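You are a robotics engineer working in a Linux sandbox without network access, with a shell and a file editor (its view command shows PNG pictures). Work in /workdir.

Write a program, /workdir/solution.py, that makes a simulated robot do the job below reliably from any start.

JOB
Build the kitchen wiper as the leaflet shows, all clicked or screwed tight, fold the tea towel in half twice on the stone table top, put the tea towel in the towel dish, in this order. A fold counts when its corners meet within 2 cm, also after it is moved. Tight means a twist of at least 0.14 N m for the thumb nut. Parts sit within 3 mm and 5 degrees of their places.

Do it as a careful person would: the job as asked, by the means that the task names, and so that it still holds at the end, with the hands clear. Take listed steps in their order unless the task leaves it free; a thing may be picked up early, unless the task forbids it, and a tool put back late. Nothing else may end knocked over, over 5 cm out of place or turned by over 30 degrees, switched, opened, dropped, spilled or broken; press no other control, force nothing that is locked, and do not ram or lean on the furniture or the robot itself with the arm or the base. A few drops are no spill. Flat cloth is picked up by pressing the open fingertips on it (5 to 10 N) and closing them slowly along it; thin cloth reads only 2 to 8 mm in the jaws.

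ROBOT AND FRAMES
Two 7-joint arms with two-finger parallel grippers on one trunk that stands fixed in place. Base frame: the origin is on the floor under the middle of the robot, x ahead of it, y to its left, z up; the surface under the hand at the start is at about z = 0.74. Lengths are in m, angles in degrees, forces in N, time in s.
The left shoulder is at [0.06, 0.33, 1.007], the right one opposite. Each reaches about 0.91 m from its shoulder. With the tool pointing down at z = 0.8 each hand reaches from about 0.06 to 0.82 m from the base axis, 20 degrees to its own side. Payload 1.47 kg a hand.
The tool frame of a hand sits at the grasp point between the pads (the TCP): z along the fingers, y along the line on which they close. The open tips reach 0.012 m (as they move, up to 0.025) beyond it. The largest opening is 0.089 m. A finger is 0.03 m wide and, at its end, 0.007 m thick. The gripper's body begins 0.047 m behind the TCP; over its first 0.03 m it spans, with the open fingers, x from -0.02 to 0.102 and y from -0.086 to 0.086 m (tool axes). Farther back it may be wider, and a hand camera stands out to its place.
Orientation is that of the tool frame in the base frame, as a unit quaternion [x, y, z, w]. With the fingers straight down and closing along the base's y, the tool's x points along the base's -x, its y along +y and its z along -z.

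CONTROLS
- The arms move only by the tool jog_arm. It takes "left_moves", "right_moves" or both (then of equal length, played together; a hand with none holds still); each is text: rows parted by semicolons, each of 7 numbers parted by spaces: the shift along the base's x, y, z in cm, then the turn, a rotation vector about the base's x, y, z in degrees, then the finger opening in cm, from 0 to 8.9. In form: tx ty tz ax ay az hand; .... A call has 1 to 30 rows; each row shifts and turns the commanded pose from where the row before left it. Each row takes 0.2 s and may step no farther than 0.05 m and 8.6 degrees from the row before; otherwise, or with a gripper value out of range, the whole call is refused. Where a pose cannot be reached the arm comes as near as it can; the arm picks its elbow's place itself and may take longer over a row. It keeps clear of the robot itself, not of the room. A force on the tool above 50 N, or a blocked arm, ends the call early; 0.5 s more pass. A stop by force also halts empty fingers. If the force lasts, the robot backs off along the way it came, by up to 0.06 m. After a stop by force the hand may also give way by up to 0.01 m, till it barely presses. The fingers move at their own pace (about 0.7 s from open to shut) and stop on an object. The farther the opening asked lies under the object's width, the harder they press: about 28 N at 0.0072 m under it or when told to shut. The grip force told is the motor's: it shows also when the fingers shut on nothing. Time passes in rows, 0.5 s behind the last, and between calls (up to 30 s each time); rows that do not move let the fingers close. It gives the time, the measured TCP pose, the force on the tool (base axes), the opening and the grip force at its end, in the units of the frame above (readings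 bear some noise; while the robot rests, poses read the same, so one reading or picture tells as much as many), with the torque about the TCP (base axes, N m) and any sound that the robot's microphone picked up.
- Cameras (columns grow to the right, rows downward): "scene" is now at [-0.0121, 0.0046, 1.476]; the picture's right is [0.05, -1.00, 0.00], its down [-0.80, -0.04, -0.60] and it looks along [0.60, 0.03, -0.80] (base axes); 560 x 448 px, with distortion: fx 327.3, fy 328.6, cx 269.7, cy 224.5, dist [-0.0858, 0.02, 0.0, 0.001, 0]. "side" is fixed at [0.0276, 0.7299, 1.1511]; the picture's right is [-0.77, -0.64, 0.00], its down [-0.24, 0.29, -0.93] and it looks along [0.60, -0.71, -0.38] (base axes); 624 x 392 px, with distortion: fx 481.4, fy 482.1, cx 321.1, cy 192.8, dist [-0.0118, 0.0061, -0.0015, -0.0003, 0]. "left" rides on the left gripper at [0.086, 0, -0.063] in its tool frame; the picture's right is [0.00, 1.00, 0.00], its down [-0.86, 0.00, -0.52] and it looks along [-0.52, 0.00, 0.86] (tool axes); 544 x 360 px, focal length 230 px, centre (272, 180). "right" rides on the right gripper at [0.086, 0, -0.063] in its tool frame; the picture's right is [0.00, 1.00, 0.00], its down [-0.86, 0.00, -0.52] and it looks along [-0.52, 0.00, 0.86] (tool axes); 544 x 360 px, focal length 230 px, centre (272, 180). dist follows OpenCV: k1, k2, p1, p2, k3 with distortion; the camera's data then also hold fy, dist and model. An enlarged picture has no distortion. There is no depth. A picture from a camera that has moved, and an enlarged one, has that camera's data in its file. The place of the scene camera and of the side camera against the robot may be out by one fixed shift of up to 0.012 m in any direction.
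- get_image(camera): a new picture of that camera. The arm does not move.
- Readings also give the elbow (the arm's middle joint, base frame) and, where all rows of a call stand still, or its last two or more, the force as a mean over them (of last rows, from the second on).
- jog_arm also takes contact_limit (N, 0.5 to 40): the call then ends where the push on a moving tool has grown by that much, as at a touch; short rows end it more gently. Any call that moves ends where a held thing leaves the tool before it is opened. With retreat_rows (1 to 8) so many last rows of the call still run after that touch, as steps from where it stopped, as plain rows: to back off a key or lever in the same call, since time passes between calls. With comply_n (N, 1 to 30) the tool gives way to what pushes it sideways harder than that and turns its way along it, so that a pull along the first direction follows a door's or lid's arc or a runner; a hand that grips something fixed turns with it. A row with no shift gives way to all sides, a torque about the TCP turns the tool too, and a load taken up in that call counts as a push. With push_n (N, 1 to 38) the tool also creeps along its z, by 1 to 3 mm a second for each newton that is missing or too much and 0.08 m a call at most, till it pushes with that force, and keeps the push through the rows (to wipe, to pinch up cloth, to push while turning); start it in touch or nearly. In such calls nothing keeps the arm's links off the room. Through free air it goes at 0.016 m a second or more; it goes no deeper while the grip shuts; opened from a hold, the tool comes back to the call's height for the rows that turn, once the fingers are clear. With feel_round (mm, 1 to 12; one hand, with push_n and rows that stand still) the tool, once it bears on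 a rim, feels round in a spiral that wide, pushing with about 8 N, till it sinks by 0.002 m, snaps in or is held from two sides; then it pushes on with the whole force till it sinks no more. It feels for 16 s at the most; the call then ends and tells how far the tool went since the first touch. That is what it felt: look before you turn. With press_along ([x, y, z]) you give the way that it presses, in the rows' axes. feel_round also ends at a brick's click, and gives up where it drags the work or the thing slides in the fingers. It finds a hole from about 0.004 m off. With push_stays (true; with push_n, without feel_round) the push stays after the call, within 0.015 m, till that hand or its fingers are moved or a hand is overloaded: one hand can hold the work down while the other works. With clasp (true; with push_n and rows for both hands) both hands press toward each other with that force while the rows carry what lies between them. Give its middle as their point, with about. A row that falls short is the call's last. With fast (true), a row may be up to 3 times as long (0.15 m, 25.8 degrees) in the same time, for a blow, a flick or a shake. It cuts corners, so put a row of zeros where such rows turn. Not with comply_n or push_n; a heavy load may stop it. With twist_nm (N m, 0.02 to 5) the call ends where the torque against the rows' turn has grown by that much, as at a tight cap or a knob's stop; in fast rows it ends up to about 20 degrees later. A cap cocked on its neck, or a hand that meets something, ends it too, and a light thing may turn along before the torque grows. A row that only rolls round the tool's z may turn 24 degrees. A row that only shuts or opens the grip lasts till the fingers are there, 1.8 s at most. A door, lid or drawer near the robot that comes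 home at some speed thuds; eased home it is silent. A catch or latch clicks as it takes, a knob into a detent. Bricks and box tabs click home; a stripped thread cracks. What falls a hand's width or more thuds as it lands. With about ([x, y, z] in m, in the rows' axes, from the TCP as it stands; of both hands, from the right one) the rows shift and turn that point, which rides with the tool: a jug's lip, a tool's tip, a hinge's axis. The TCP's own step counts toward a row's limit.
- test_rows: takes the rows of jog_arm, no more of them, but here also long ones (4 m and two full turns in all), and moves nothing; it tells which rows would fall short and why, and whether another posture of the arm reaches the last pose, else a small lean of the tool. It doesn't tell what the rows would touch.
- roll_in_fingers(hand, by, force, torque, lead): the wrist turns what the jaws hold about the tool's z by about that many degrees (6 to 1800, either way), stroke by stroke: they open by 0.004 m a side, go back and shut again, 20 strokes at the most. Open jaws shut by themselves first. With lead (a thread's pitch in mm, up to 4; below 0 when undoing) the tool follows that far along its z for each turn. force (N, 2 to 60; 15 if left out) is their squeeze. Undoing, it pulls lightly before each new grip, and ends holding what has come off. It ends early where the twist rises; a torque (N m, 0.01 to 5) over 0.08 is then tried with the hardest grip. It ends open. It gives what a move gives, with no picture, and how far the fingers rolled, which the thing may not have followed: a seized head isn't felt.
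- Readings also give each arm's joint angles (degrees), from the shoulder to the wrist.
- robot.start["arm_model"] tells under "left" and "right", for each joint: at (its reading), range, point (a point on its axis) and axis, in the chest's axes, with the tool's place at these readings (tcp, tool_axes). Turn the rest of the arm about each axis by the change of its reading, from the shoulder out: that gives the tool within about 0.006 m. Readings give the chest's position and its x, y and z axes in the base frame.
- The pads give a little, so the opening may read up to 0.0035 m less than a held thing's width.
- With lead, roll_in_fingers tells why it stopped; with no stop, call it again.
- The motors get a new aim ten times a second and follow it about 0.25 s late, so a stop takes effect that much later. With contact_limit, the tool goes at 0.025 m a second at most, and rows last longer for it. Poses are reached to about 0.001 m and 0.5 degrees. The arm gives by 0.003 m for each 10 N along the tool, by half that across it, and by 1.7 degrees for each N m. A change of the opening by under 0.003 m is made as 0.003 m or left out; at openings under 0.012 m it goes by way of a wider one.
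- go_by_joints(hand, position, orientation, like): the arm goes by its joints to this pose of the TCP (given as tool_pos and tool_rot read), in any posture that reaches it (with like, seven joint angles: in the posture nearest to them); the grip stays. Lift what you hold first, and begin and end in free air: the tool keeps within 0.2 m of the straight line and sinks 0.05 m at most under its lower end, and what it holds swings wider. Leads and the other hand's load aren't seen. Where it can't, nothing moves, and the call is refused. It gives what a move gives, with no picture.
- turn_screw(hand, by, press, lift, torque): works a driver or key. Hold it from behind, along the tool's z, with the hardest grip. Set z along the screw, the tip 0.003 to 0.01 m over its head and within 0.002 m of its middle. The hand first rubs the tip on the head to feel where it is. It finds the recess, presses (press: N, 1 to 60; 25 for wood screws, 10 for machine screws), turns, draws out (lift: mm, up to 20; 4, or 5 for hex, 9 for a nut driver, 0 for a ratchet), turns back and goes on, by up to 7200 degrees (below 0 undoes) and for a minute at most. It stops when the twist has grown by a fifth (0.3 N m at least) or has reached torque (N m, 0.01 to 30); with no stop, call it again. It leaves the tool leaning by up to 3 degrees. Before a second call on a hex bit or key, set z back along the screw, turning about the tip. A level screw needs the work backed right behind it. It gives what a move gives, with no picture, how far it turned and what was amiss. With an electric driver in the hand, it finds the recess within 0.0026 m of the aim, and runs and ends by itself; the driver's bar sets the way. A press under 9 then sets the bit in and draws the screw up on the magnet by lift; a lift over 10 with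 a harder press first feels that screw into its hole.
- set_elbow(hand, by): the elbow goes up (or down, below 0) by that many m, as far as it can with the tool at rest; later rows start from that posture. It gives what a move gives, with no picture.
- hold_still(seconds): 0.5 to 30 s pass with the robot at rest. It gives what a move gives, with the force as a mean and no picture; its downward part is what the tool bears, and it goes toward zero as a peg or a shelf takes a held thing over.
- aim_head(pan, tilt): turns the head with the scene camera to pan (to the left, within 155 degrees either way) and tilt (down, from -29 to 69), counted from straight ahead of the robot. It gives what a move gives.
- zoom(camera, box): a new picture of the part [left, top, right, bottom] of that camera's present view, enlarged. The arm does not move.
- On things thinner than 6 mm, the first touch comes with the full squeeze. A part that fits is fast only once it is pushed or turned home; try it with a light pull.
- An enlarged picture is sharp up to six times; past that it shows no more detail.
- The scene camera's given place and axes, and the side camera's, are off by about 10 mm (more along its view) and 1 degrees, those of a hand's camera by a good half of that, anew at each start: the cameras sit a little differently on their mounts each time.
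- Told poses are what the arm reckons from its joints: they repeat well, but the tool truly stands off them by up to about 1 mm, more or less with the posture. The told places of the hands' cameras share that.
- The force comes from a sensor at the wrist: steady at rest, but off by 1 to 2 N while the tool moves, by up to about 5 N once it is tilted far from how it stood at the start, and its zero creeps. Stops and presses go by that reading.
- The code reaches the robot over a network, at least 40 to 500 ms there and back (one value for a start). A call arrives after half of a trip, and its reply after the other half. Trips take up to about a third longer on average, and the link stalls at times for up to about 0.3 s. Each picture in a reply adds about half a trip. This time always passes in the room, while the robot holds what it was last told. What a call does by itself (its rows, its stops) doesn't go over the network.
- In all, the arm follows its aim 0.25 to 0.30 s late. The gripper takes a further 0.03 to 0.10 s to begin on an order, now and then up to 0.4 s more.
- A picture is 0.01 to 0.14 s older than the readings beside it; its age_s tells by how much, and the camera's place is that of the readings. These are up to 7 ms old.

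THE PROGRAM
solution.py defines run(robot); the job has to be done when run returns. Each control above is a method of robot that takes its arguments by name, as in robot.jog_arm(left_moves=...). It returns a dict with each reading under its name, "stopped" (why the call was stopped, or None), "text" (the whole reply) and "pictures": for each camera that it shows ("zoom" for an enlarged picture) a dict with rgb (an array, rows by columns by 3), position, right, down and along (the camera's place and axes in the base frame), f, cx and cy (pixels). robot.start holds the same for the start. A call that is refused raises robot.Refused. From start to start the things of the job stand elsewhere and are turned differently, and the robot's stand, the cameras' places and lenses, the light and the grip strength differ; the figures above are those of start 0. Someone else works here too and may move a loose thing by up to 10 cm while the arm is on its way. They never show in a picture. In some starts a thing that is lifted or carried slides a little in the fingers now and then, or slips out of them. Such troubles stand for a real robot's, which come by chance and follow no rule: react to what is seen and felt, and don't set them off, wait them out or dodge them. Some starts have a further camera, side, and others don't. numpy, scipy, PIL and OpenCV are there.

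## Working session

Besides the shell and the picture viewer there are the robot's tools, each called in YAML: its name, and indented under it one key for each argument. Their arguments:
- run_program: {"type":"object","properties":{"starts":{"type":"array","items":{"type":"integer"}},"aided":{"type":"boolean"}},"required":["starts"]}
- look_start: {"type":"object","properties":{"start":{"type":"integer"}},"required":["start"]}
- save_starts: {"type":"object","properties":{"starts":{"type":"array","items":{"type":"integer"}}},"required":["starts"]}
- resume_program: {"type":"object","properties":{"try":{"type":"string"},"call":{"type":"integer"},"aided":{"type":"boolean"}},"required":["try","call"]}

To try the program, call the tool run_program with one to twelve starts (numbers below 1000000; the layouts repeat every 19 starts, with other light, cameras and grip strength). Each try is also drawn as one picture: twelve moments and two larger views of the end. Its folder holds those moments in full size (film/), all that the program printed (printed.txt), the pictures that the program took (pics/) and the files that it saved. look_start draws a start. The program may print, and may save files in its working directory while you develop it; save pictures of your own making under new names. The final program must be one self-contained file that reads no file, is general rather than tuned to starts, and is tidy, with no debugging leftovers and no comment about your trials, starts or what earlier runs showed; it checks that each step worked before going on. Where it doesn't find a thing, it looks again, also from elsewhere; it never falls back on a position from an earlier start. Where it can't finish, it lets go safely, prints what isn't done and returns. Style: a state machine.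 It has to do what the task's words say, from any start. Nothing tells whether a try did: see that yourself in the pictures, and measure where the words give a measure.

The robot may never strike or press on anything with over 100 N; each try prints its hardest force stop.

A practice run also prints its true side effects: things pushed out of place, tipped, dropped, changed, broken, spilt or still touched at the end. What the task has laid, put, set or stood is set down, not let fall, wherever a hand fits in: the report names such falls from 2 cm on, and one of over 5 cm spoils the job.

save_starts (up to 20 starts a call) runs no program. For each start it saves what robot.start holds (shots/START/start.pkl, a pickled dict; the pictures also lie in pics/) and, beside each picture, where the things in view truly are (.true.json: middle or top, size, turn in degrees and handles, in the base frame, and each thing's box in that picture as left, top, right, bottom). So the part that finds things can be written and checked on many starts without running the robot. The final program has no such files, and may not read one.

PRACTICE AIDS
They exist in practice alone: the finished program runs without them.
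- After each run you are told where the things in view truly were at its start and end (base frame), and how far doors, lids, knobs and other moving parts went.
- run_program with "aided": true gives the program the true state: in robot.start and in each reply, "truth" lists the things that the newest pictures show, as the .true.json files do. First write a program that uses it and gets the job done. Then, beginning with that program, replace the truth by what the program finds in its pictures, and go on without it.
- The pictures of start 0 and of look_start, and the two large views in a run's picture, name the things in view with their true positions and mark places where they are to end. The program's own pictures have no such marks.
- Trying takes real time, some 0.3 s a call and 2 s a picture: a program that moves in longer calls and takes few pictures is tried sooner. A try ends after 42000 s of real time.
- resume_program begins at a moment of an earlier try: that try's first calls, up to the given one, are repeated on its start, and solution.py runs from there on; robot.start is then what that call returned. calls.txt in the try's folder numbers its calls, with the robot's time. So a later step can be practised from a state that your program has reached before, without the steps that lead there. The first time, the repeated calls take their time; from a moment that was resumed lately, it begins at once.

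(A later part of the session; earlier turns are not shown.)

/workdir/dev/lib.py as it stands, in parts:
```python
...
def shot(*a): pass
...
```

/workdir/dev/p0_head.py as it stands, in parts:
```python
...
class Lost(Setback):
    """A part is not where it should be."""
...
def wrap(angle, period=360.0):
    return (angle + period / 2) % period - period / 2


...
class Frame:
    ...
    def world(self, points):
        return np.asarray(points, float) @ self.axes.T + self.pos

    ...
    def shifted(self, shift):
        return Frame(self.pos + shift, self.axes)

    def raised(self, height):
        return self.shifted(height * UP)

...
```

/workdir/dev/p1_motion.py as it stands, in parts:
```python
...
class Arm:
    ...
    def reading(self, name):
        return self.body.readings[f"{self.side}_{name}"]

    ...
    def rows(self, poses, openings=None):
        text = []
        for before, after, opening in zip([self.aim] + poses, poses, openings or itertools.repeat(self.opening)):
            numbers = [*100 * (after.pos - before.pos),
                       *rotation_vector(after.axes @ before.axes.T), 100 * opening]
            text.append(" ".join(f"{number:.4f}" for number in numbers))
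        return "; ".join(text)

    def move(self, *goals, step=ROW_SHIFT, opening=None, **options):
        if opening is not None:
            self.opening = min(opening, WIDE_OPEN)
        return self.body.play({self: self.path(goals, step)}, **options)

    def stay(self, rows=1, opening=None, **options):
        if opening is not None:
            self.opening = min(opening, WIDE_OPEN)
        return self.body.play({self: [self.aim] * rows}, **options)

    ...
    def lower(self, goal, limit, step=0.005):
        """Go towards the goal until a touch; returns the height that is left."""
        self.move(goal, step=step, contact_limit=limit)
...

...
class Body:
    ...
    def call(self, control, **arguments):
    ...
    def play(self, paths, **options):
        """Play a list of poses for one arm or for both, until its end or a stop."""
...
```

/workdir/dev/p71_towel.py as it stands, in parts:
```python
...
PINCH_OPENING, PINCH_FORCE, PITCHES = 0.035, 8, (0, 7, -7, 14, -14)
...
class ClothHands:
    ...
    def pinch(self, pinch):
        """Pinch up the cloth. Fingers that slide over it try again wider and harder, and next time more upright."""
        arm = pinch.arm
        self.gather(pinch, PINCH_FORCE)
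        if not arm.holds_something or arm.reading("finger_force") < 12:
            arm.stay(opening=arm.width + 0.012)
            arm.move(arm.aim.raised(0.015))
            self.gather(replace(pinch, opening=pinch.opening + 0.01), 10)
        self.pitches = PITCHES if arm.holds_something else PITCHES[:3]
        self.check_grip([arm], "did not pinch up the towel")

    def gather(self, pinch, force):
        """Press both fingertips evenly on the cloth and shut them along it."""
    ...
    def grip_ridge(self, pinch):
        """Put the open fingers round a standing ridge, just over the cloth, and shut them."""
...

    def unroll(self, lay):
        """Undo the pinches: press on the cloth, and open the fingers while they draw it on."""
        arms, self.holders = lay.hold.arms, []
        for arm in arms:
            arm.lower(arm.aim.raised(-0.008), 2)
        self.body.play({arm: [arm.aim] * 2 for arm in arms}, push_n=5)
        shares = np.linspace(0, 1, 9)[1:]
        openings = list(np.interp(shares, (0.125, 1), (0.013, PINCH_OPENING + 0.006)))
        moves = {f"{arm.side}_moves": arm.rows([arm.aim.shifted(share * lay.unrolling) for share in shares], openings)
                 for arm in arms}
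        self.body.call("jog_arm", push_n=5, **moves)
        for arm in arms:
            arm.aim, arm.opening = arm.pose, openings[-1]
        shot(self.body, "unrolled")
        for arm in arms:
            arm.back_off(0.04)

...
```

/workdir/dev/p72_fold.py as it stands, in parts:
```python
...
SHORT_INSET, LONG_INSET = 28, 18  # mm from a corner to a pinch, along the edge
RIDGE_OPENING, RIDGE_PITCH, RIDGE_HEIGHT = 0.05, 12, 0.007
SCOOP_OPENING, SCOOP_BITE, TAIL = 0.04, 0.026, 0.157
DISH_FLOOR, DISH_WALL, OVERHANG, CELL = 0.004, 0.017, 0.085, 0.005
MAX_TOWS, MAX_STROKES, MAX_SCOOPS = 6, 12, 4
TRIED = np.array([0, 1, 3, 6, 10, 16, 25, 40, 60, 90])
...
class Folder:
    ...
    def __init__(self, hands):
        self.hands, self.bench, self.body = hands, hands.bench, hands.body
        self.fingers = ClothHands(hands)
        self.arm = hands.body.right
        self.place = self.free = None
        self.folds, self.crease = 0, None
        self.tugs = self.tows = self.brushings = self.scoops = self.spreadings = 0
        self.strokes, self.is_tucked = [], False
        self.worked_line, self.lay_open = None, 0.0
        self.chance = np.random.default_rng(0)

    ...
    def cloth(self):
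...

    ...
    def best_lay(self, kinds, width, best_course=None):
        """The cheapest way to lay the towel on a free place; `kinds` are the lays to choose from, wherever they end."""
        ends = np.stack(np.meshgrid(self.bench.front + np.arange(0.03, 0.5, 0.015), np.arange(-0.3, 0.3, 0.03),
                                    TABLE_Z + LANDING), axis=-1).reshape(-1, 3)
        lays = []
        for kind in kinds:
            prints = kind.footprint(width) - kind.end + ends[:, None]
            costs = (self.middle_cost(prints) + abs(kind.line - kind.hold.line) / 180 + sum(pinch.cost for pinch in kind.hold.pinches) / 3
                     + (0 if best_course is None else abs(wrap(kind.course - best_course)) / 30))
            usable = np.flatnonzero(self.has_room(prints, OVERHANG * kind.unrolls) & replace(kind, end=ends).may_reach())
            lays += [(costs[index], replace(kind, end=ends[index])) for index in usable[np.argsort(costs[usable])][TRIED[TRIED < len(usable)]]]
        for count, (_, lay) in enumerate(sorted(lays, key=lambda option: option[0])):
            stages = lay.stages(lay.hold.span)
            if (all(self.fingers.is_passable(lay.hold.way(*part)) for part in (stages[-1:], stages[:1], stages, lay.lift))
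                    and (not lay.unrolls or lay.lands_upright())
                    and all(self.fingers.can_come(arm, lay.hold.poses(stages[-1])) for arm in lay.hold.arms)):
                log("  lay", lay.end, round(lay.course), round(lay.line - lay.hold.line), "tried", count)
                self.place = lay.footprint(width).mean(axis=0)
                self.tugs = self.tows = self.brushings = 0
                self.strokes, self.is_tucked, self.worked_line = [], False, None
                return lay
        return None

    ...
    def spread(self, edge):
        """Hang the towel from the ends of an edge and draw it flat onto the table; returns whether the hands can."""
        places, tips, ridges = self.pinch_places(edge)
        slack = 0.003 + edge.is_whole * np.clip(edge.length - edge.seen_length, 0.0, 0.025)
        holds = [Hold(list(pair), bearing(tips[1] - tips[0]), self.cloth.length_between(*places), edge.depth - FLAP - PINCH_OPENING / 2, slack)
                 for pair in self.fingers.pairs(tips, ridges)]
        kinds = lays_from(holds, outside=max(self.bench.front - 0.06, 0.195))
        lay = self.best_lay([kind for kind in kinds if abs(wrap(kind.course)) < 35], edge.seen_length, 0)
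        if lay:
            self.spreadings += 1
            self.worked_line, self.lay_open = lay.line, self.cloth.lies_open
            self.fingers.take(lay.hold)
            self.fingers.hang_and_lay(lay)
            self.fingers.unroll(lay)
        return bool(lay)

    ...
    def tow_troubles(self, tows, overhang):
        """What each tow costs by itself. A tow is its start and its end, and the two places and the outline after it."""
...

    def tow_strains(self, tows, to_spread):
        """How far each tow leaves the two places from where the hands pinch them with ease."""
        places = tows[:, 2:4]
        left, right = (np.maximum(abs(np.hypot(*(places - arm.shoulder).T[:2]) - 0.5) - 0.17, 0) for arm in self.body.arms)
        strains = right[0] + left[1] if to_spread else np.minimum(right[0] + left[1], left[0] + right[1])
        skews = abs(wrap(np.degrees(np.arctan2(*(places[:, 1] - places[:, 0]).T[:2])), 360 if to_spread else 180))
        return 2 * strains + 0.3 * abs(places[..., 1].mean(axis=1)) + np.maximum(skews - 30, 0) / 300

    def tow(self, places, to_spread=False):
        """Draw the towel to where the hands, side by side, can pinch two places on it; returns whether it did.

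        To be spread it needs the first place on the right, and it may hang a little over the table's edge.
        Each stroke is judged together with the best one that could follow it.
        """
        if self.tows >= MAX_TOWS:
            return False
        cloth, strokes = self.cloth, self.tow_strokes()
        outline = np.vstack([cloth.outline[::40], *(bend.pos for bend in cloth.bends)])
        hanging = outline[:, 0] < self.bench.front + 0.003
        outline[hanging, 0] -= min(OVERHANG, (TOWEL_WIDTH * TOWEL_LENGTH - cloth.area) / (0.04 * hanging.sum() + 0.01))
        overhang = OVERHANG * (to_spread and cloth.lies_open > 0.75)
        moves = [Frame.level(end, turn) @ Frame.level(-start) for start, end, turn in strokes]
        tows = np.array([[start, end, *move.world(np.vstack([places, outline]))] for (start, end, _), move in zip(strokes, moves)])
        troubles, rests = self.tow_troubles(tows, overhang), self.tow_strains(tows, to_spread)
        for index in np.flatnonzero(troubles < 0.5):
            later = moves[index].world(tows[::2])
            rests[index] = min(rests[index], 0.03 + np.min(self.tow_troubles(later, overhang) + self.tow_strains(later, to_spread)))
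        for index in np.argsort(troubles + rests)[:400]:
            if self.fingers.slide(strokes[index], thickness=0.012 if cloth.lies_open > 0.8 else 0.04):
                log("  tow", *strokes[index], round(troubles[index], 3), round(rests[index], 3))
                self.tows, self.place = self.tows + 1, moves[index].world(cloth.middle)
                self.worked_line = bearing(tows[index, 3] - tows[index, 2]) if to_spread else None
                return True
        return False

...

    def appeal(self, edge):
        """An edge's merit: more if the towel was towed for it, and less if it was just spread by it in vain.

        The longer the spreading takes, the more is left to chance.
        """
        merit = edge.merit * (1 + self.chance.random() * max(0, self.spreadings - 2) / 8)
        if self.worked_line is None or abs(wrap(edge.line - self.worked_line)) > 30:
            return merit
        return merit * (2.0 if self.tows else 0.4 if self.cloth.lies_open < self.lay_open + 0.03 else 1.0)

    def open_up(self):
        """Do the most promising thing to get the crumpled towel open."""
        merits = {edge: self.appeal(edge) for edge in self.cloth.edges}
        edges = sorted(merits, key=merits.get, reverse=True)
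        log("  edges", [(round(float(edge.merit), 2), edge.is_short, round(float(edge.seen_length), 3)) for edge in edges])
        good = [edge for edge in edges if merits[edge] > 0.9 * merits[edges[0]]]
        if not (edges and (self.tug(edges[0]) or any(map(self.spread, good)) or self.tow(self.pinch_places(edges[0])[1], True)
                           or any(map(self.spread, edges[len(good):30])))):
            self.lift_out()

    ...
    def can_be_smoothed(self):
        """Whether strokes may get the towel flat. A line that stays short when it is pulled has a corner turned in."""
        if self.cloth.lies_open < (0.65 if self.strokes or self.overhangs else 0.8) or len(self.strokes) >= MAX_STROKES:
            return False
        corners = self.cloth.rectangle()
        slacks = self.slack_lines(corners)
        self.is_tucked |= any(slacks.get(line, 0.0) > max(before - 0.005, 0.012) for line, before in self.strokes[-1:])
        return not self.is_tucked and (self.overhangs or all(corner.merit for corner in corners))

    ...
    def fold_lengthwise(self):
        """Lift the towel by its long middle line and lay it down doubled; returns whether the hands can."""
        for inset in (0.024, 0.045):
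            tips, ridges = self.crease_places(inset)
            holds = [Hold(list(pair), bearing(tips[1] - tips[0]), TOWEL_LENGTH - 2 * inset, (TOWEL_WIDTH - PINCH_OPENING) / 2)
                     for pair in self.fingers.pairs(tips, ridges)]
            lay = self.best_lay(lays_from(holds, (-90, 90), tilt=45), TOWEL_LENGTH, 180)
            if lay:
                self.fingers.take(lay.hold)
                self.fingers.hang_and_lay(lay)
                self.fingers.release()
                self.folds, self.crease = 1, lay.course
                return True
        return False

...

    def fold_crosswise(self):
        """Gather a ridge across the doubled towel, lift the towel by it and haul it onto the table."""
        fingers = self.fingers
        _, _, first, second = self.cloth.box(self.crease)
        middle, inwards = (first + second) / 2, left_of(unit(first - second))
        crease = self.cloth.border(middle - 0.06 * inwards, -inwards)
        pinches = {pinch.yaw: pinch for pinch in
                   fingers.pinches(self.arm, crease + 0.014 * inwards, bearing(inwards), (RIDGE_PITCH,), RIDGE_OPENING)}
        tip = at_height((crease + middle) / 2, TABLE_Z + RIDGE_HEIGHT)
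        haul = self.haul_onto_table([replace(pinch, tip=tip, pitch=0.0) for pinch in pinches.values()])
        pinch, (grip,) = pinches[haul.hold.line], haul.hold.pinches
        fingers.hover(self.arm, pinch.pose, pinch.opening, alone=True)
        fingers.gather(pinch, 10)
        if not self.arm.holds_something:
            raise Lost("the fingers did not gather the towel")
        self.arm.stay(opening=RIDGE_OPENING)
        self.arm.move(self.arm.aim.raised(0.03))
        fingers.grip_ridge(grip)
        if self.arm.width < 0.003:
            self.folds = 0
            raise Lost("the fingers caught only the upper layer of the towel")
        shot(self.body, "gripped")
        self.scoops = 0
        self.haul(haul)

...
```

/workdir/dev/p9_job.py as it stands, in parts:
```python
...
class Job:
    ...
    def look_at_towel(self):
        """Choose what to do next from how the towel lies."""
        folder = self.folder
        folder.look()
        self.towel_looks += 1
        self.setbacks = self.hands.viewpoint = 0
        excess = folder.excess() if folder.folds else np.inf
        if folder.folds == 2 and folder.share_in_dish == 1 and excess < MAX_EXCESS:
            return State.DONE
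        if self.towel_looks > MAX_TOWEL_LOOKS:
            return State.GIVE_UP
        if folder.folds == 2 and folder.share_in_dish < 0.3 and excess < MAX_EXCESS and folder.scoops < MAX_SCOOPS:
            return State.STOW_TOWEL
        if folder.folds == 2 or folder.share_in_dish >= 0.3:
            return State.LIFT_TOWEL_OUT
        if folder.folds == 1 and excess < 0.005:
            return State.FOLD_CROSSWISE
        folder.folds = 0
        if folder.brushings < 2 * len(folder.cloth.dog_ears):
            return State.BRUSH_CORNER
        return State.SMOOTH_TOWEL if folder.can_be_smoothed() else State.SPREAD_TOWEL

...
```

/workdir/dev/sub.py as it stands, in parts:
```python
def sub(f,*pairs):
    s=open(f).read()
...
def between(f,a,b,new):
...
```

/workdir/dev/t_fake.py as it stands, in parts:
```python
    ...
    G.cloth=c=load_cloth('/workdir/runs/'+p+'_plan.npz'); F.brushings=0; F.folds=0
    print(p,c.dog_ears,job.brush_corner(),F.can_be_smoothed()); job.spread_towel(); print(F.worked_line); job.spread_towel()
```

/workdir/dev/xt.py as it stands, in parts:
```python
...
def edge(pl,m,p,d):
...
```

View /workdir/pics/m.png

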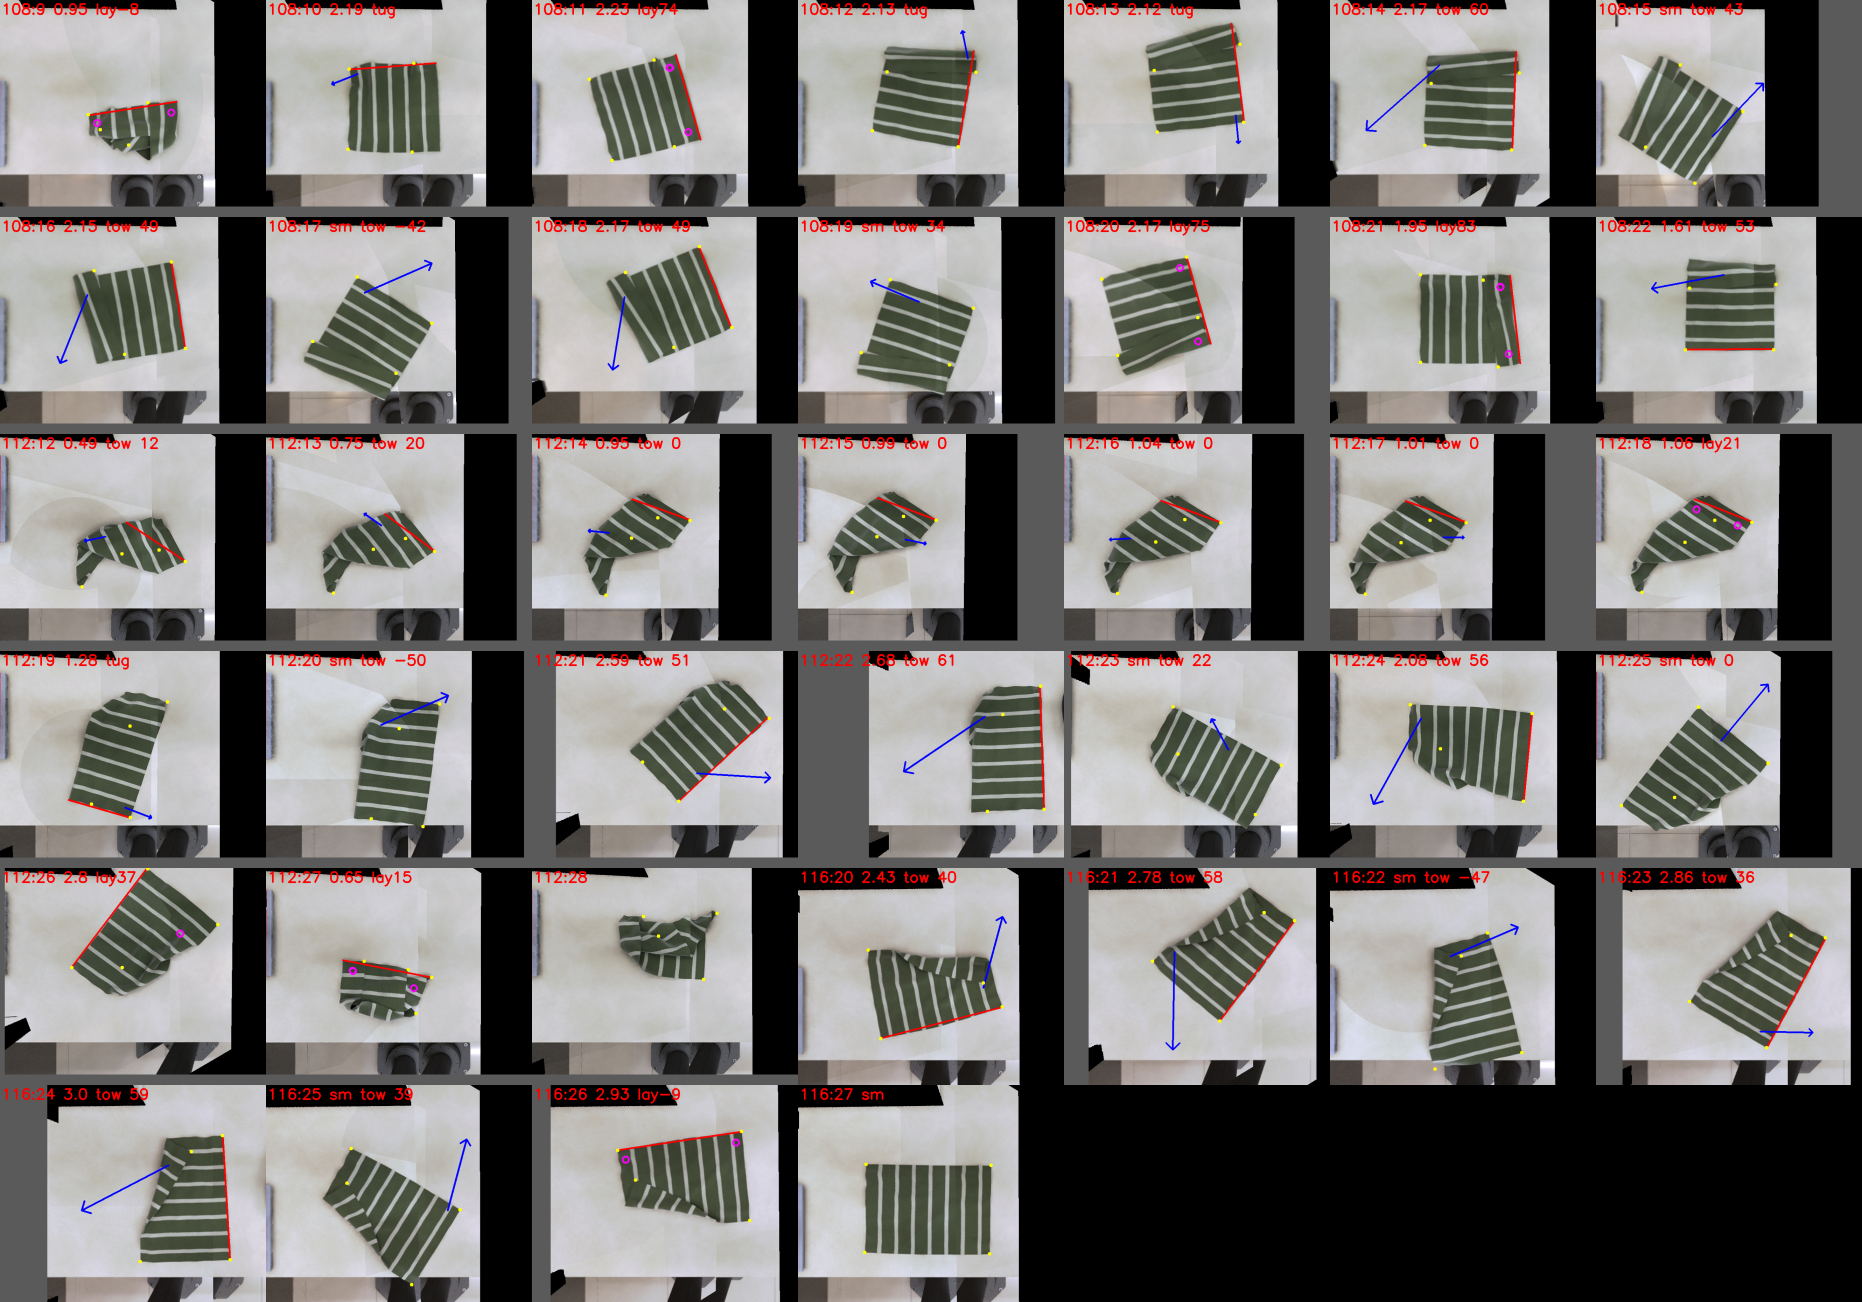

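```bash
cd /workdir/dev; mkdir -p old11; cp p*.py old11/; cat > e.py <<'E'
from sub import *
f='p72_fold.py'
sub(f,'''        self.worked_line, self.lay_open = None, 0.0
''','''        self.towed_line, self.lay_open = None, 0.0
''')
sub(f,'''                self.strokes, self.is_tucked, self.worked_line = [], False, None
''','''                self.strokes, self.is_tucked = [], False
                self.towed_line, self.lay_open = None, self.cloth.lies_open
''')
sub(f,'''            self.worked_line, self.lay_open = lay.line, self.cloth.lies_open
''','')
sub(f,'''                self.tows, self.place = self.tows + 1, moves[index].world(cloth.middle)
                self.worked_line = bearing''','''                self.tows += 1 if strain > 0.04 or self.overhangs else MAX_TOWS / 2
                self.place = moves[index].world(cloth.middle)
                self.towed_line = bearing''')
sub(f,'''        troubles, rests = self.tow_troubles(tows, overhang), self.tow_strains(tows, to_spread)
''','''        troubles, rests = self.tow_troubles(tows, overhang), self.strains(tows[:, 2:4], to_spread)
        strain, = self.strains(np.array([places]), to_spread)
''')
sub(f,'self.tow_strains(later, to_spread)','self.strains(later[:, 2:4], to_spread)')
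sub(f,'''    def tow_strains(self, tows, to_spread):
        """How far each tow leaves the two places from where the hands pinch them with ease."""
        places = tows[:, 2:4]
''','''    def strains(self, places, to_spread):
        """How far each pair of places is from where the hands pinch them with ease."""
''')
sub(f,'''        Each stroke is judged together with the best one that could follow it.
''','''        Each stroke is judged together with the best one that could follow it. Few are spent on a towel that lies well.
''')
sub(f,'MAX_TOWS, MAX_STROKES, MAX_SCOOPS = 6, 12, 4','MAX_TOWS, MAX_STROKES, MAX_SCOOPS = 8, 12, 4')
between(f,'    def appeal(self, edge):','    def open_up','''    def appeal(self, edge):
        """An edge's merit: more if the towel was towed for it, and less at the far side if spreading from there was in vain.

        The longer the spreading takes, the more is left to chance.
        """
        merit = edge.merit * (1 + self.chance.random() * max(0, self.spreadings - 2) / 8)
        if self.towed_line is not None:
            return merit * (2.0 if abs(wrap(edge.line - self.towed_line)) < 30 else 1.0)
        return merit * (0.4 if abs(wrap(edge.line - 90)) < 35 and abs(self.cloth.lies_open - self.lay_open) < 0.03 else 1.0)

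''')
sub(f,'''        if self.cloth.lies_open < (0.65 if self.strokes or self.overhangs else 0.8) or len(self.strokes) >= MAX_STROKES:
''','''        may_be_open = self.overhangs and self.towed_line is None and not self.tugs
        if self.cloth.lies_open < (0.65 if self.strokes or may_be_open else 0.8) or len(self.strokes) >= MAX_STROKES:
''')
sub(f,'''        return not self.is_tucked and (self.overhangs or all(''','''        return not self.is_tucked and (may_be_open or all(''')
sub(f,'self.fingers.unroll(lay)','self.fingers.unpinch(lay.hold.arms, PINCH_OPENING, lay.unrolling)')
sub(f,'''RIDGE_OPENING, RIDGE_PITCH, RIDGE_HEIGHT = 0.05, 12, 0.007
''','''RIDGE_OPENING, RIDGE_PITCH, RIDGE_HEIGHT, RIDGE_INSETS = 0.05, 12, 0.007, (0.014, 0.011, 0.017)
''')
sub(f,'crease + 0.014 * inwards','crease + inset * inwards')
sub(f,'''        pinches = {pinch.yaw: pinch for pinch in
''','''        inset = RIDGE_INSETS[self.ridges % len(RIDGE_INSETS)]
        pinches = {pinch.yaw: pinch for pinch in
''')
sub(f,'self.brushings = self.scoops = self.spreadings = 0','self.brushings = self.ridges = self.scoops = self.spreadings = 0')
sub(f,'self.folds, self.crease = 1, lay.course','self.folds, self.crease, self.ridges = 1, lay.course, 0')
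between(f,'        fingers.gather(pinch, 10)\n','        shot(self.body, "gripped")','''        self.ridges += 1
        fingers.gather(pinch, 10)
        self.check_ridge(0.012)
        self.arm.stay(opening=RIDGE_OPENING)
        self.arm.move(self.arm.aim.raised(0.03))
        fingers.grip_ridge(grip)
        self.check_ridge(0.008)
''')
sub(f,'''    def fold_crosswise(self):''','''    def check_ridge(self, thickest):
        """Both layers have to be between the fingers; any other ridge is smoothed out again."""
        if not 0.003 < self.arm.width < thickest:
            self.fingers.unpinch([self.arm], RIDGE_OPENING)
            raise Lost("the fingers did not catch both layers of the towel evenly")

    def fold_crosswise(self):''')
sub(f,'MAX_TOWS, MAX_STROKES, MAX_SCOOPS = 8, 12, 4','MAX_TOWS, MAX_STROKES, MAX_RIDGES, MAX_SCOOPS = 8, 12, 5, 4')
sub('p9_job.py','if folder.folds == 1 and excess < 0.005:','if folder.folds == 1 and excess < 0.005 and folder.ridges < MAX_RIDGES:')
f='p71_towel.py'
between(f,'    def unroll(self, lay):','        self.body.call("jog_arm", push_n=5, **moves)','''    def unpinch(self, arms, opening, shift=0.0):
        """Undo pinches: press on the cloth, and open the fingers while they draw it on by a shift."""
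        self.holders = []
        for arm in arms:
            arm.lower(arm.aim.raised(-0.008), 2)
        self.body.play({arm: [arm.aim] * 2 for arm in arms}, push_n=5)
        shares = np.linspace(0, 1, 9)[1:]
        openings = list(np.interp(shares, (0.125, 1), (0.013, opening + 0.006)))
        moves = {f"{arm.side}_moves": arm.rows([arm.aim.shifted(share * shift) for share in shares], openings) for arm in arms}
''')
sub(f,'''        """Pinch up the cloth. Fingers that slide over it try again wider and harder, and next time more upright."""''','''        """Pinch up the cloth. Fingers that get a poor grip try again wider and harder, and after a miss more upright."""''')
sub(f,'''        if not arm.holds_something or arm.reading("finger_force") < 12:''','''        if not 0.0019 <= arm.width < 0.007 or arm.reading("finger_force") < 12:''')
E
python3 e.py; sed -i 's/F.worked_line/F.towed_line/' t_fake.py; python3 t_fake.py 2>&1 | cut -c1-120 | tail -3; cat p8_survey.py; sed -n '293,492p' p3_parts.py
```

```text
58.80880704228868
  edges [(2.16, True, 0.254), (1.33, True, 0.225), (1.09, True, 0.185), (1.14, True, 0.192), (0.93, False, 0.251), (0.93
  tow [0.6689 0.0762 0.741 ] [0.5227 0.2269 0.741 ] 46.18196039650222 0.052 0.017


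# ---------------------------------------------------------------- looking over the table

FORWARD = lean_towards(0, 20)
LEFT_LOOKOUTS = [tool_frame([0.36, 0.08, 1.08], 0), tool_frame([0.60, 0.10, 1.08], 130, FORWARD),
                 tool_frame([0.64, 0.33, 1.08], 215, FORWARD), tool_frame([0.36, 0.42, 1.08], -20)]
RIGHT_LOOKOUTS = [tool_frame([0.38, -0.42, 1.08], 20), tool_frame([0.62, -0.25, 1.08], 180, FORWARD / 2),
                  tool_frame([0.52, -0.06, 1.0], 110)]


class Surveyor:
    """Finds out where everything lies, and how the hand cameras sit."""

    def __init__(self, hands):
        self.hands, self.bench = hands, hands.bench
        self.left, self.right = hands.body.arms

    def sightings(self, views, kinds, blinds, freedom=ON_TABLE):
        low = (self.bench.front or PARTS_LOW[0], PARTS_LOW[1])
        return [(part, view.pixel_size(part.middle)) for view in views
                for part in find_parts(view, kinds, low, TABLE_HIGH, blinds, freedom)]

    def first_look(self):
        """Work out the left camera's mount, the leaflet's place and the table's edge."""
        bench, eye = self.bench, self.hands.eyes[self.left]
        self.right.take_posture(PARKING["right"])
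        self.left.take_posture(LEFT_LOOKOUTS[0])
        views = self.hands.tour(self.left, LEFT_LOOKOUTS)
        rough = merged(self.sightings(views, (HANDLE, BAR, HEAD), (), (30, 30, 15, 0, 0, 20)))
        rough = [Part(part.kind, Frame.level(at_height(part.frame.pos, TABLE_Z), part.frame.yaw)) for part in rough]
        eye.error = mount_error(rough, views)
        views = eye.corrected(views)
        bench.leaflet = Leaflet.find(views)
        bench.front = table_edge(views, (TABLE_LOW[0], -0.6), (0.56, 0.5), 0, 1) + 0.01
        missing = self.find_parts(views, 0)
        if HEAD in missing:
            raise Lost("the wiper head was not found")
        used = bench.obstacles()[:, 1].max()
        bench.left_end = max(used, table_edge(views, (bench.front, used + 0.01), (bench.front + 0.32, 0.9), 1, -1) - 0.05)
        log("survey", eye.error.pos * 1000, rotation_vector(eye.error.axes))
        long_parts = [part for part in bench.things if not part.kind.is_round]
        near = min((part for part in long_parts if part.kind is not STRIP), key=lambda part: abs(distance(part.middle, self.left.shoulder) - 0.45))
        eye.error = mount_error(long_parts, views + self.close_views(self.left, near, 0.01) * 2)
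        log("close", eye.error.pos * 1000, rotation_vector(eye.error.axes))
        views = eye.corrected(views)
        for part in long_parts:
            part.frame = fit_shape(part.kind.shape, part.frame, views, blinds=bench.blinds)[0]
        eye = self.hands.eyes[self.right]
        right_views = self.hands.tour(self.right, RIGHT_LOOKOUTS)
        eye.error = mount_error(long_parts, right_views, measured=True)
        log("right", eye.error.pos * 1000, rotation_vector(eye.error.axes))
        right_views = eye.corrected(right_views)
        if missing:
            self.find_parts(views + right_views, 0)
        bench.towel = carved(right_views, towel_mask, (0.005, 0.02, 0.035, 0.05), bench)
        bench.dish = find_dish(right_views, bench)

    def close_views(self, arm, part, margin):
        """Pictures of a part from four sides."""
        views = []
        for roll in (300, 220, 140, 60):
            pose = arm.within_reach(tool_frame(at_height(part.middle, 0.85), arm.azimuth(part.middle) + roll))
            self.hands.go(arm, self.bench.leaflet.kept_away(arm, pose), WIDE_OPEN)
            views.append(self.hands.eyes[arm].look(part.frame.world(part.kind.shape.points), margin))
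        return views

    def look_again(self, step):
        """Find the work and the parts that are left anew; returns those of them that may have fallen."""
        bench = self.bench
        resting = [replace(thing) for thing in bench.things if thing.lies_flat and thing is not self.hands.handled]
        views = self.hands.tour(self.left, LEFT_LOOKOUTS)
        if self.find_parts(views, step):
            views += self.hands.tour(self.right, RIGHT_LOOKOUTS)
            for kind in self.find_parts(views, step):
                part = bench.work if kind is bench.work.kind else Part(kind, NO_ERROR)
                if self.refit(part, views, step) and part is not bench.work:
                    bench.parts.append(part)
        return [thing for thing in bench.things if not (thing.lies_flat and any(
            other.kind is thing.kind and distance(other.middle, thing.middle) < 0.006 for other in resting))]

    def find_parts(self, views, step):
        """Find the work and the parts that lie flat on the table; returns the kinds of those that are missing."""
        bench, kind = self.bench, WORK_KINDS[step]
        works = merged(self.sightings(views, [kind] if step else [HEAD, BAR], bench.blinds), 0.6 if step else 0.8)
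        works = [work for work in works if work.kind is kind]
        bench.work = works[0] if works else bench.work
        needed = collections.Counter(seat.kind for seat in SEATS[step:])
        parts = merged(self.sightings(views, needed, bench.blinds + (bench.work.solids if step else [])))
        bench.parts = [part for kind in KINDS for part in [part for part in parts if part.kind is kind][:needed[kind]]]
        needed.subtract(part.kind for part in bench.parts)
        return [*needed.elements()] + [WORK_KINDS[step]] * (not works)

    def refit(self, part, views, step):
        """Find a part in the views, however it lies; returns whether they show it."""
        bench, kind = self.bench, part.kind
        seated = [Part(kind, seat.frames(bench.work.frame)[0]) for seat in SEATS[:step] if seat.kind is kind]
        taken = [other.middle for other in bench.things + seated if other is not part and other.kind.colour == kind.colour]
        guesses = [part.frame, *fallen_guesses(kind, views, (bench.front, PARTS_LOW[1]), TABLE_HIGH, bench.blinds)]
        fallen = fit_fallen(kind, guesses, views, bench.blinds, taken)
        log("  refit", kind.name, round(fallen.merit, 2), fallen.middle, fallen.frame.axes[:, 2])
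        if fallen.merit > 0.55:
            part.frame = fallen.frame
        return fallen.merit > 0.55

    def inspect(self, part, step):
        """Look closely at how a part lies."""
        arm = min(self.hands.body.arms, key=lambda arm: max(distance(part.middle, arm.shoulder), 0.72))
        part.inspected = self.refit(part, self.close_views(arm, part, 0.025), step)
        """A mask's values at these points; it is empty beyond the plan."""
        columns, rows = np.moveaxis(self.pixels(points), -1, 0)
        return ndimage.map_coordinates(mask, [rows, columns], order=0)

    def mask(self, colour):
        red, green, blue = np.moveaxis(self.colour, -1, 0)
        if colour == "red":
            found = (red - green > 0.3) & (green - blue < 0.28) & (red > 1.45 * green)
        elif colour == "yellow":
            found = (green - blue > 0.28) & (red > 0.97 * green)
        elif colour == "blue":
            found = blue - red > 0.09 + 0.05 * green
        elif colour == "green":
            found = (green - red > 0.025 * (green + 0.1)) & (green - blue > 0.11 * (green + 0.1)) & (green < 0.8)
        elif colour == "dull":
            found = (green < 0.68) & (red < green + 0.06)
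        elif colour == "black":
            found = (self.colour.max(axis=2) < 0.58) & (red < green + 0.1) & (blue > 0.8 * green)
        else:
            found = self.white_rings()
        return found & self.seen

    def white_rings(self):
        """Discs round the places where a bright ring encloses a darker hole."""
        light = self.colour[..., 2] * 0.5 + self.colour[..., 1] * 0.5
        scale = MM / self.step
        hole, inner, outer = (np.pad(disc(r * scale), math.ceil(10 * scale) - math.ceil(r * scale))
                              .astype(np.float32) for r in (3, 6, 10))
        band = (outer - inner) / (outer - inner).sum()
        rim = cv2.filter2D(light, -1, band)
        unevenness = np.sqrt(np.maximum(cv2.filter2D(light ** 2, -1, band) - rim ** 2, 0))
        depth = rim - cv2.filter2D(light, -1, hole / hole.sum())
        tint = cv2.filter2D(abs(self.colour[..., 0] - self.colour[..., 2]), -1, band)
        cores = (rim > 1.04) & (depth > 0.2 + unevenness) & (tint < 0.2)
        return cv2.dilate(cores.astype(np.uint8), disc(9 * scale)) > 0


def blobs(mask, smallest, largest=np.inf):
    """The connected patches of a mask whose area in pixels lies between the bounds."""
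    count, labels, stats, _ = cv2.connectedComponentsWithStats(mask.astype(np.uint8))
    return [labels == index for index in range(1, count)
            if smallest <= stats[index, cv2.CC_STAT_AREA] <= largest]


def round_guesses(kind, plan):
    radius = kind.grip_width / 2 * MM / plan.step
    mask = cv2.morphologyEx(plan.mask(kind.colour).astype(np.uint8), cv2.MORPH_CLOSE, disc(radius / 3))
    mask = cv2.morphologyEx(mask, cv2.MORPH_OPEN, disc(radius / 2))
    for blob in blobs(mask, 1.2 * radius ** 2, 9 * radius ** 2):
        yield Frame.level(at_height(plan.points(blob).mean(axis=0), TABLE_Z))


def main_directions(plan, blob):
    """The bearings of a patch's long axis and of its longest straight sides."""
    points = plan.points(blob)[:, :2]
    directions = [bearing(np.linalg.eigh(np.cov(points.T))[1][:, 1])]
    contour = max(cv2.findContours(blob.astype(np.uint8), cv2.RETR_EXTERNAL, cv2.CHAIN_APPROX_NONE)[0], key=len)
    corners = cv2.approxPolyDP(contour, 6 * MM / plan.step, True)[:, 0, ::-1] * plan.step
    for side in sorted(np.roll(corners, 1, axis=0) - corners, key=np.linalg.norm, reverse=True)[:6]:
        if np.linalg.norm(side) > 0.06 and all(abs(wrap(bearing(side) - known, 180)) > 4 for known in directions):
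            directions.append(bearing(side))
    return directions


def long_guesses(kind, plan):
    """Slide the part's footprint over each large patch of its colour."""
    mask = cv2.morphologyEx(plan.mask(kind.colour).astype(np.uint8), cv2.MORPH_CLOSE, disc(2 * MM / plan.step))
    half = round(0.21 / plan.step)
    for blob in blobs(mask, 0.0025 / plan.step ** 2):
        signs = np.where(blob, 1.0, -1.0 * (plan.seen & (mask == 0))).astype(np.float32)
        left, top, width, height = cv2.boundingRect(blob.astype(np.uint8))
        signs = np.pad(signs, 2 * half)[top:top + height + 4 * half, left:left + width + 4 * half]
        guesses = []
        for direction, flip in itertools.product(main_directions(plan, blob), (0, 180)):
            turn = Frame.level([0, 0, 0], direction - kind.long_axis + flip)
            footprint = np.zeros((2 * half + 1,) * 2, np.uint8)
            for solid in kind.shape.solids:
                pixels = turn.world(solid)[:, 1::-1] / plan.step + half
                cv2.fillConvexPoly(footprint, pixels[hull_order(pixels)].round().astype(np.int32), 1)
            stencil = 1.5 * footprint - 0.5 * cv2.dilate(footprint, disc(8 * MM / plan.step))
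            scores = cv2.matchTemplate(signs, stencil.astype(np.float32), cv2.TM_CCORR)
            _, score, _, (column, row) = cv2.minMaxLoc(scores / abs(stencil).sum())
            place = plan.point(left + column - half, top + row - half)
            guesses.append((score, Frame(at_height(place, TABLE_Z), turn.axes)))
        guesses.sort(key=lambda guess: -guess[0])
        for score, frame in guesses[:1 if kind.long_axis else 4]:
            if score > max(0.42, guesses[0][0] - 0.15):
                yield frame


def has_studs(view, frame):
    """Tells the head, with two grey studs among its red pegs, from the clamp bar."""
    def redness(xs):
        red, green, _ = view.colours_at(frame.world(block(xs, (0,), (11, 14, 17)))).T
        return np.mean((red - green) / (red + green + 0.1)) if len(red) else np.nan
    return bool(redness(PEGS) - redness(STUDS) > 0.17)


def shows_hole(view, part):
    """Tells a button or a pad that lies on its back by the dark hole in it."""
    inner, outer = (view.colours_at(part.middle + ring(radius, part.kind.height / 2)).sum() for radius in (1.5, 5.5))
    return inner < 0.7 * outer


def find_parts(view, kinds, low, high, blinds=(), freedom=ON_TABLE):
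    """The parts of these kinds that the view shows between two corners of the table."""
    found, plans = [], {}
    for kind in kinds:
        z = TABLE_Z + (kind.height if kind is EYELET or not kind.is_round else kind.height / 2) * MM
        style = (round(z / 0.01), MM if kind.is_round else 2 * MM)
        if style not in plans:
            plans[style] = Plan(view, low, high, z, style[1], blinds)
        guesses = (round_guesses if kind.is_round else long_guesses)(kind, plans[style])
        parts = [Part(kind, *fit_shape(kind.shape, guess, [view], freedom,
                                       (2.5 if kind.is_round else 6) * MM, blinds)) for guess in guesses]
        for part in sorted(parts, key=lambda part: -part.merit):
            repeated = any(other.kind is kind and distance(other.middle, part.middle) < 0.02 for other in found)
            mistaken = kind in (HEAD, BAR) and has_studs(view, part.frame) != (kind is HEAD)
            if part.merit > 0.5 and not repeated and not mistaken:
                found.append(part)
    return found


def meeting_point(start, ray, other_start, other_ray):
    """Where the rays from two cameras meet, or None."""
    base = other_start - start
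    depths = np.linalg.lstsq(np.c_[ray, -other_ray], base, rcond=None)[0]
    meet = depths.min() > 0.1 and np.linalg.norm(depths[0] * ray - depths[1] * other_ray - base) < 3 * MM
    return start + depths[0] * ray if meet and np.linalg.norm(base) > 0.05 else None


def fallen_guesses(kind, views, low, high, blinds):
    """Rough frames for a part that may lie on top of something."""
    z = TABLE_Z + 0.014
    if not kind.is_round:
        return [guess.raised(height) for view in views
                for guess in long_guesses(kind, Plan(view, low, high, z + kind.height * MM, 2 * MM, blinds)) for height in (0.006, 0.022)]
    rays = [(view.camera.pos, unit(at_height(guess.pos, z) - view.camera.pos))
            for view in views for guess in round_guesses(kind, Plan(view, low, high, z, MM, blinds))]
    points = [meeting_point(*ray, *other) for ray, other in itertools.combinations(rays, 2)]
    return [Frame(point).raised(-kind.height / 2 * MM) for point in points if point is not None and 0 < point[2] - TABLE_Z < 0.05]


def fitted(part, views, blinds, freedom=ANY_WAY):
    """The part, moved so that it fits those of the views that show it."""
    views = [view for view in views if view.shows(view.project(part.tops), blinds).any()]
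    reach = (4 if part.kind.is_round else 12) * MM
    return Part(part.kind, *fit_shape(part.kind.fallen_shape, part.frame, views, freedom, reach, blinds))


def fit_fallen(kind, guesses, views, blinds, taken):
    """The part that fits best at one of the guesses, however it lies, other than at the places that are taken."""
    def lies_apart(part, places, gap):
        return all(np.linalg.norm(part.middle - place) > gap for place in places)

    if kind.is_round:
        turns = [[0, 0, 0], [180, 0, 0], *(90 * heading(angle) for angle in range(0, 360, 45))]
    else:
        turns = [angle * heading(kind.long_axis) for angle in (0, -35, 35)]
    tried, found = list(taken), []
    for guess in (Part(kind, frame) for frame in guesses):
        if lies_apart(guess, tried, 0.008):
            tried.append(guess.middle)
            found += [fitted(guess.turned(turn), views, blinds) for turn in turns]
    found = [part for part in found if lies_apart(part, taken, 0.008 if kind.is_round else 0.06)]
    best = max(found, key=lambda part: part.merit + 0.02 * part.frame.axes[2, 2], default=Part(kind, NO_ERROR))
    if kind in (BUTTON, PAD) and best.frame.tilt < 25 and best.is_toppled != (np.mean([shows_hole(view, best) for view in views]) > 0.4):
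        best = best.turned([180, 0, 0])
    best = fitted(best, views, blinds)
    flat = fitted(Part(kind, Frame.level(at_height(best.frame.pos, TABLE_Z), best.frame.yaw)), views, blinds, ON_TABLE)
    is_flat = flat.merit > best.merit - 0.05 or abs(best.tops - flat.tops)[:, 2].max() < 2.2 * MM
    return replace(best, frame=flat.frame) if is_flat and not best.is_toppled else best


def mount_error(parts, views, measured=False):
    """How a hand camera really sits, so that all its views agree on where the parts lie.

    The parts' places are solved for as well, unless they have been measured before.
    """
    matches = []
    for (index, part), view in itertools.product(enumerate(parts), views):
        frame, merit = fit_shape(part.kind.shape, part.frame, [view], (20, 20, 15, 0.7, 0.7, 10), 12 * MM)
        match = Match.find(view, part.kind.shape, frame, MM)
        if merit > 0.6 and len(match.points) > 60:
            matches.append((index, match))

    def misses(values):
        error = nudged(NO_ERROR, values[:6])
        placed = [nudged(part.frame, [0, 0, 0, 0, 0, 0] if measured else [x, y, 0, 0, 0, yaw])
                  for part, (x, y, yaw) in zip(parts, values[6:].reshape(-1, 3))]
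        return np.concatenate([match.misses(placed[index], match.view.told @ error) for index, match in matches]
                              + [0.01 * values])

    if len({match.view.told.pos.tobytes() for _, match in matches}) < (2 if measured else 3):
        raise Setback("too few clear views to find out how the hand camera sits")
    values = optimize.least_squares(misses, np.zeros(6 + 3 * len(parts)), loss="soft_l1").x
    result = optimize.least_squares(misses, values, loss="cauchy", f_scale=0.5)
    if np.median(abs(result.fun)) > (1.3 if measured else 0.7):
        raise Setback("the views of the hand camera do not agree")
    return nudged(NO_ERROR, result.x[:6])
```

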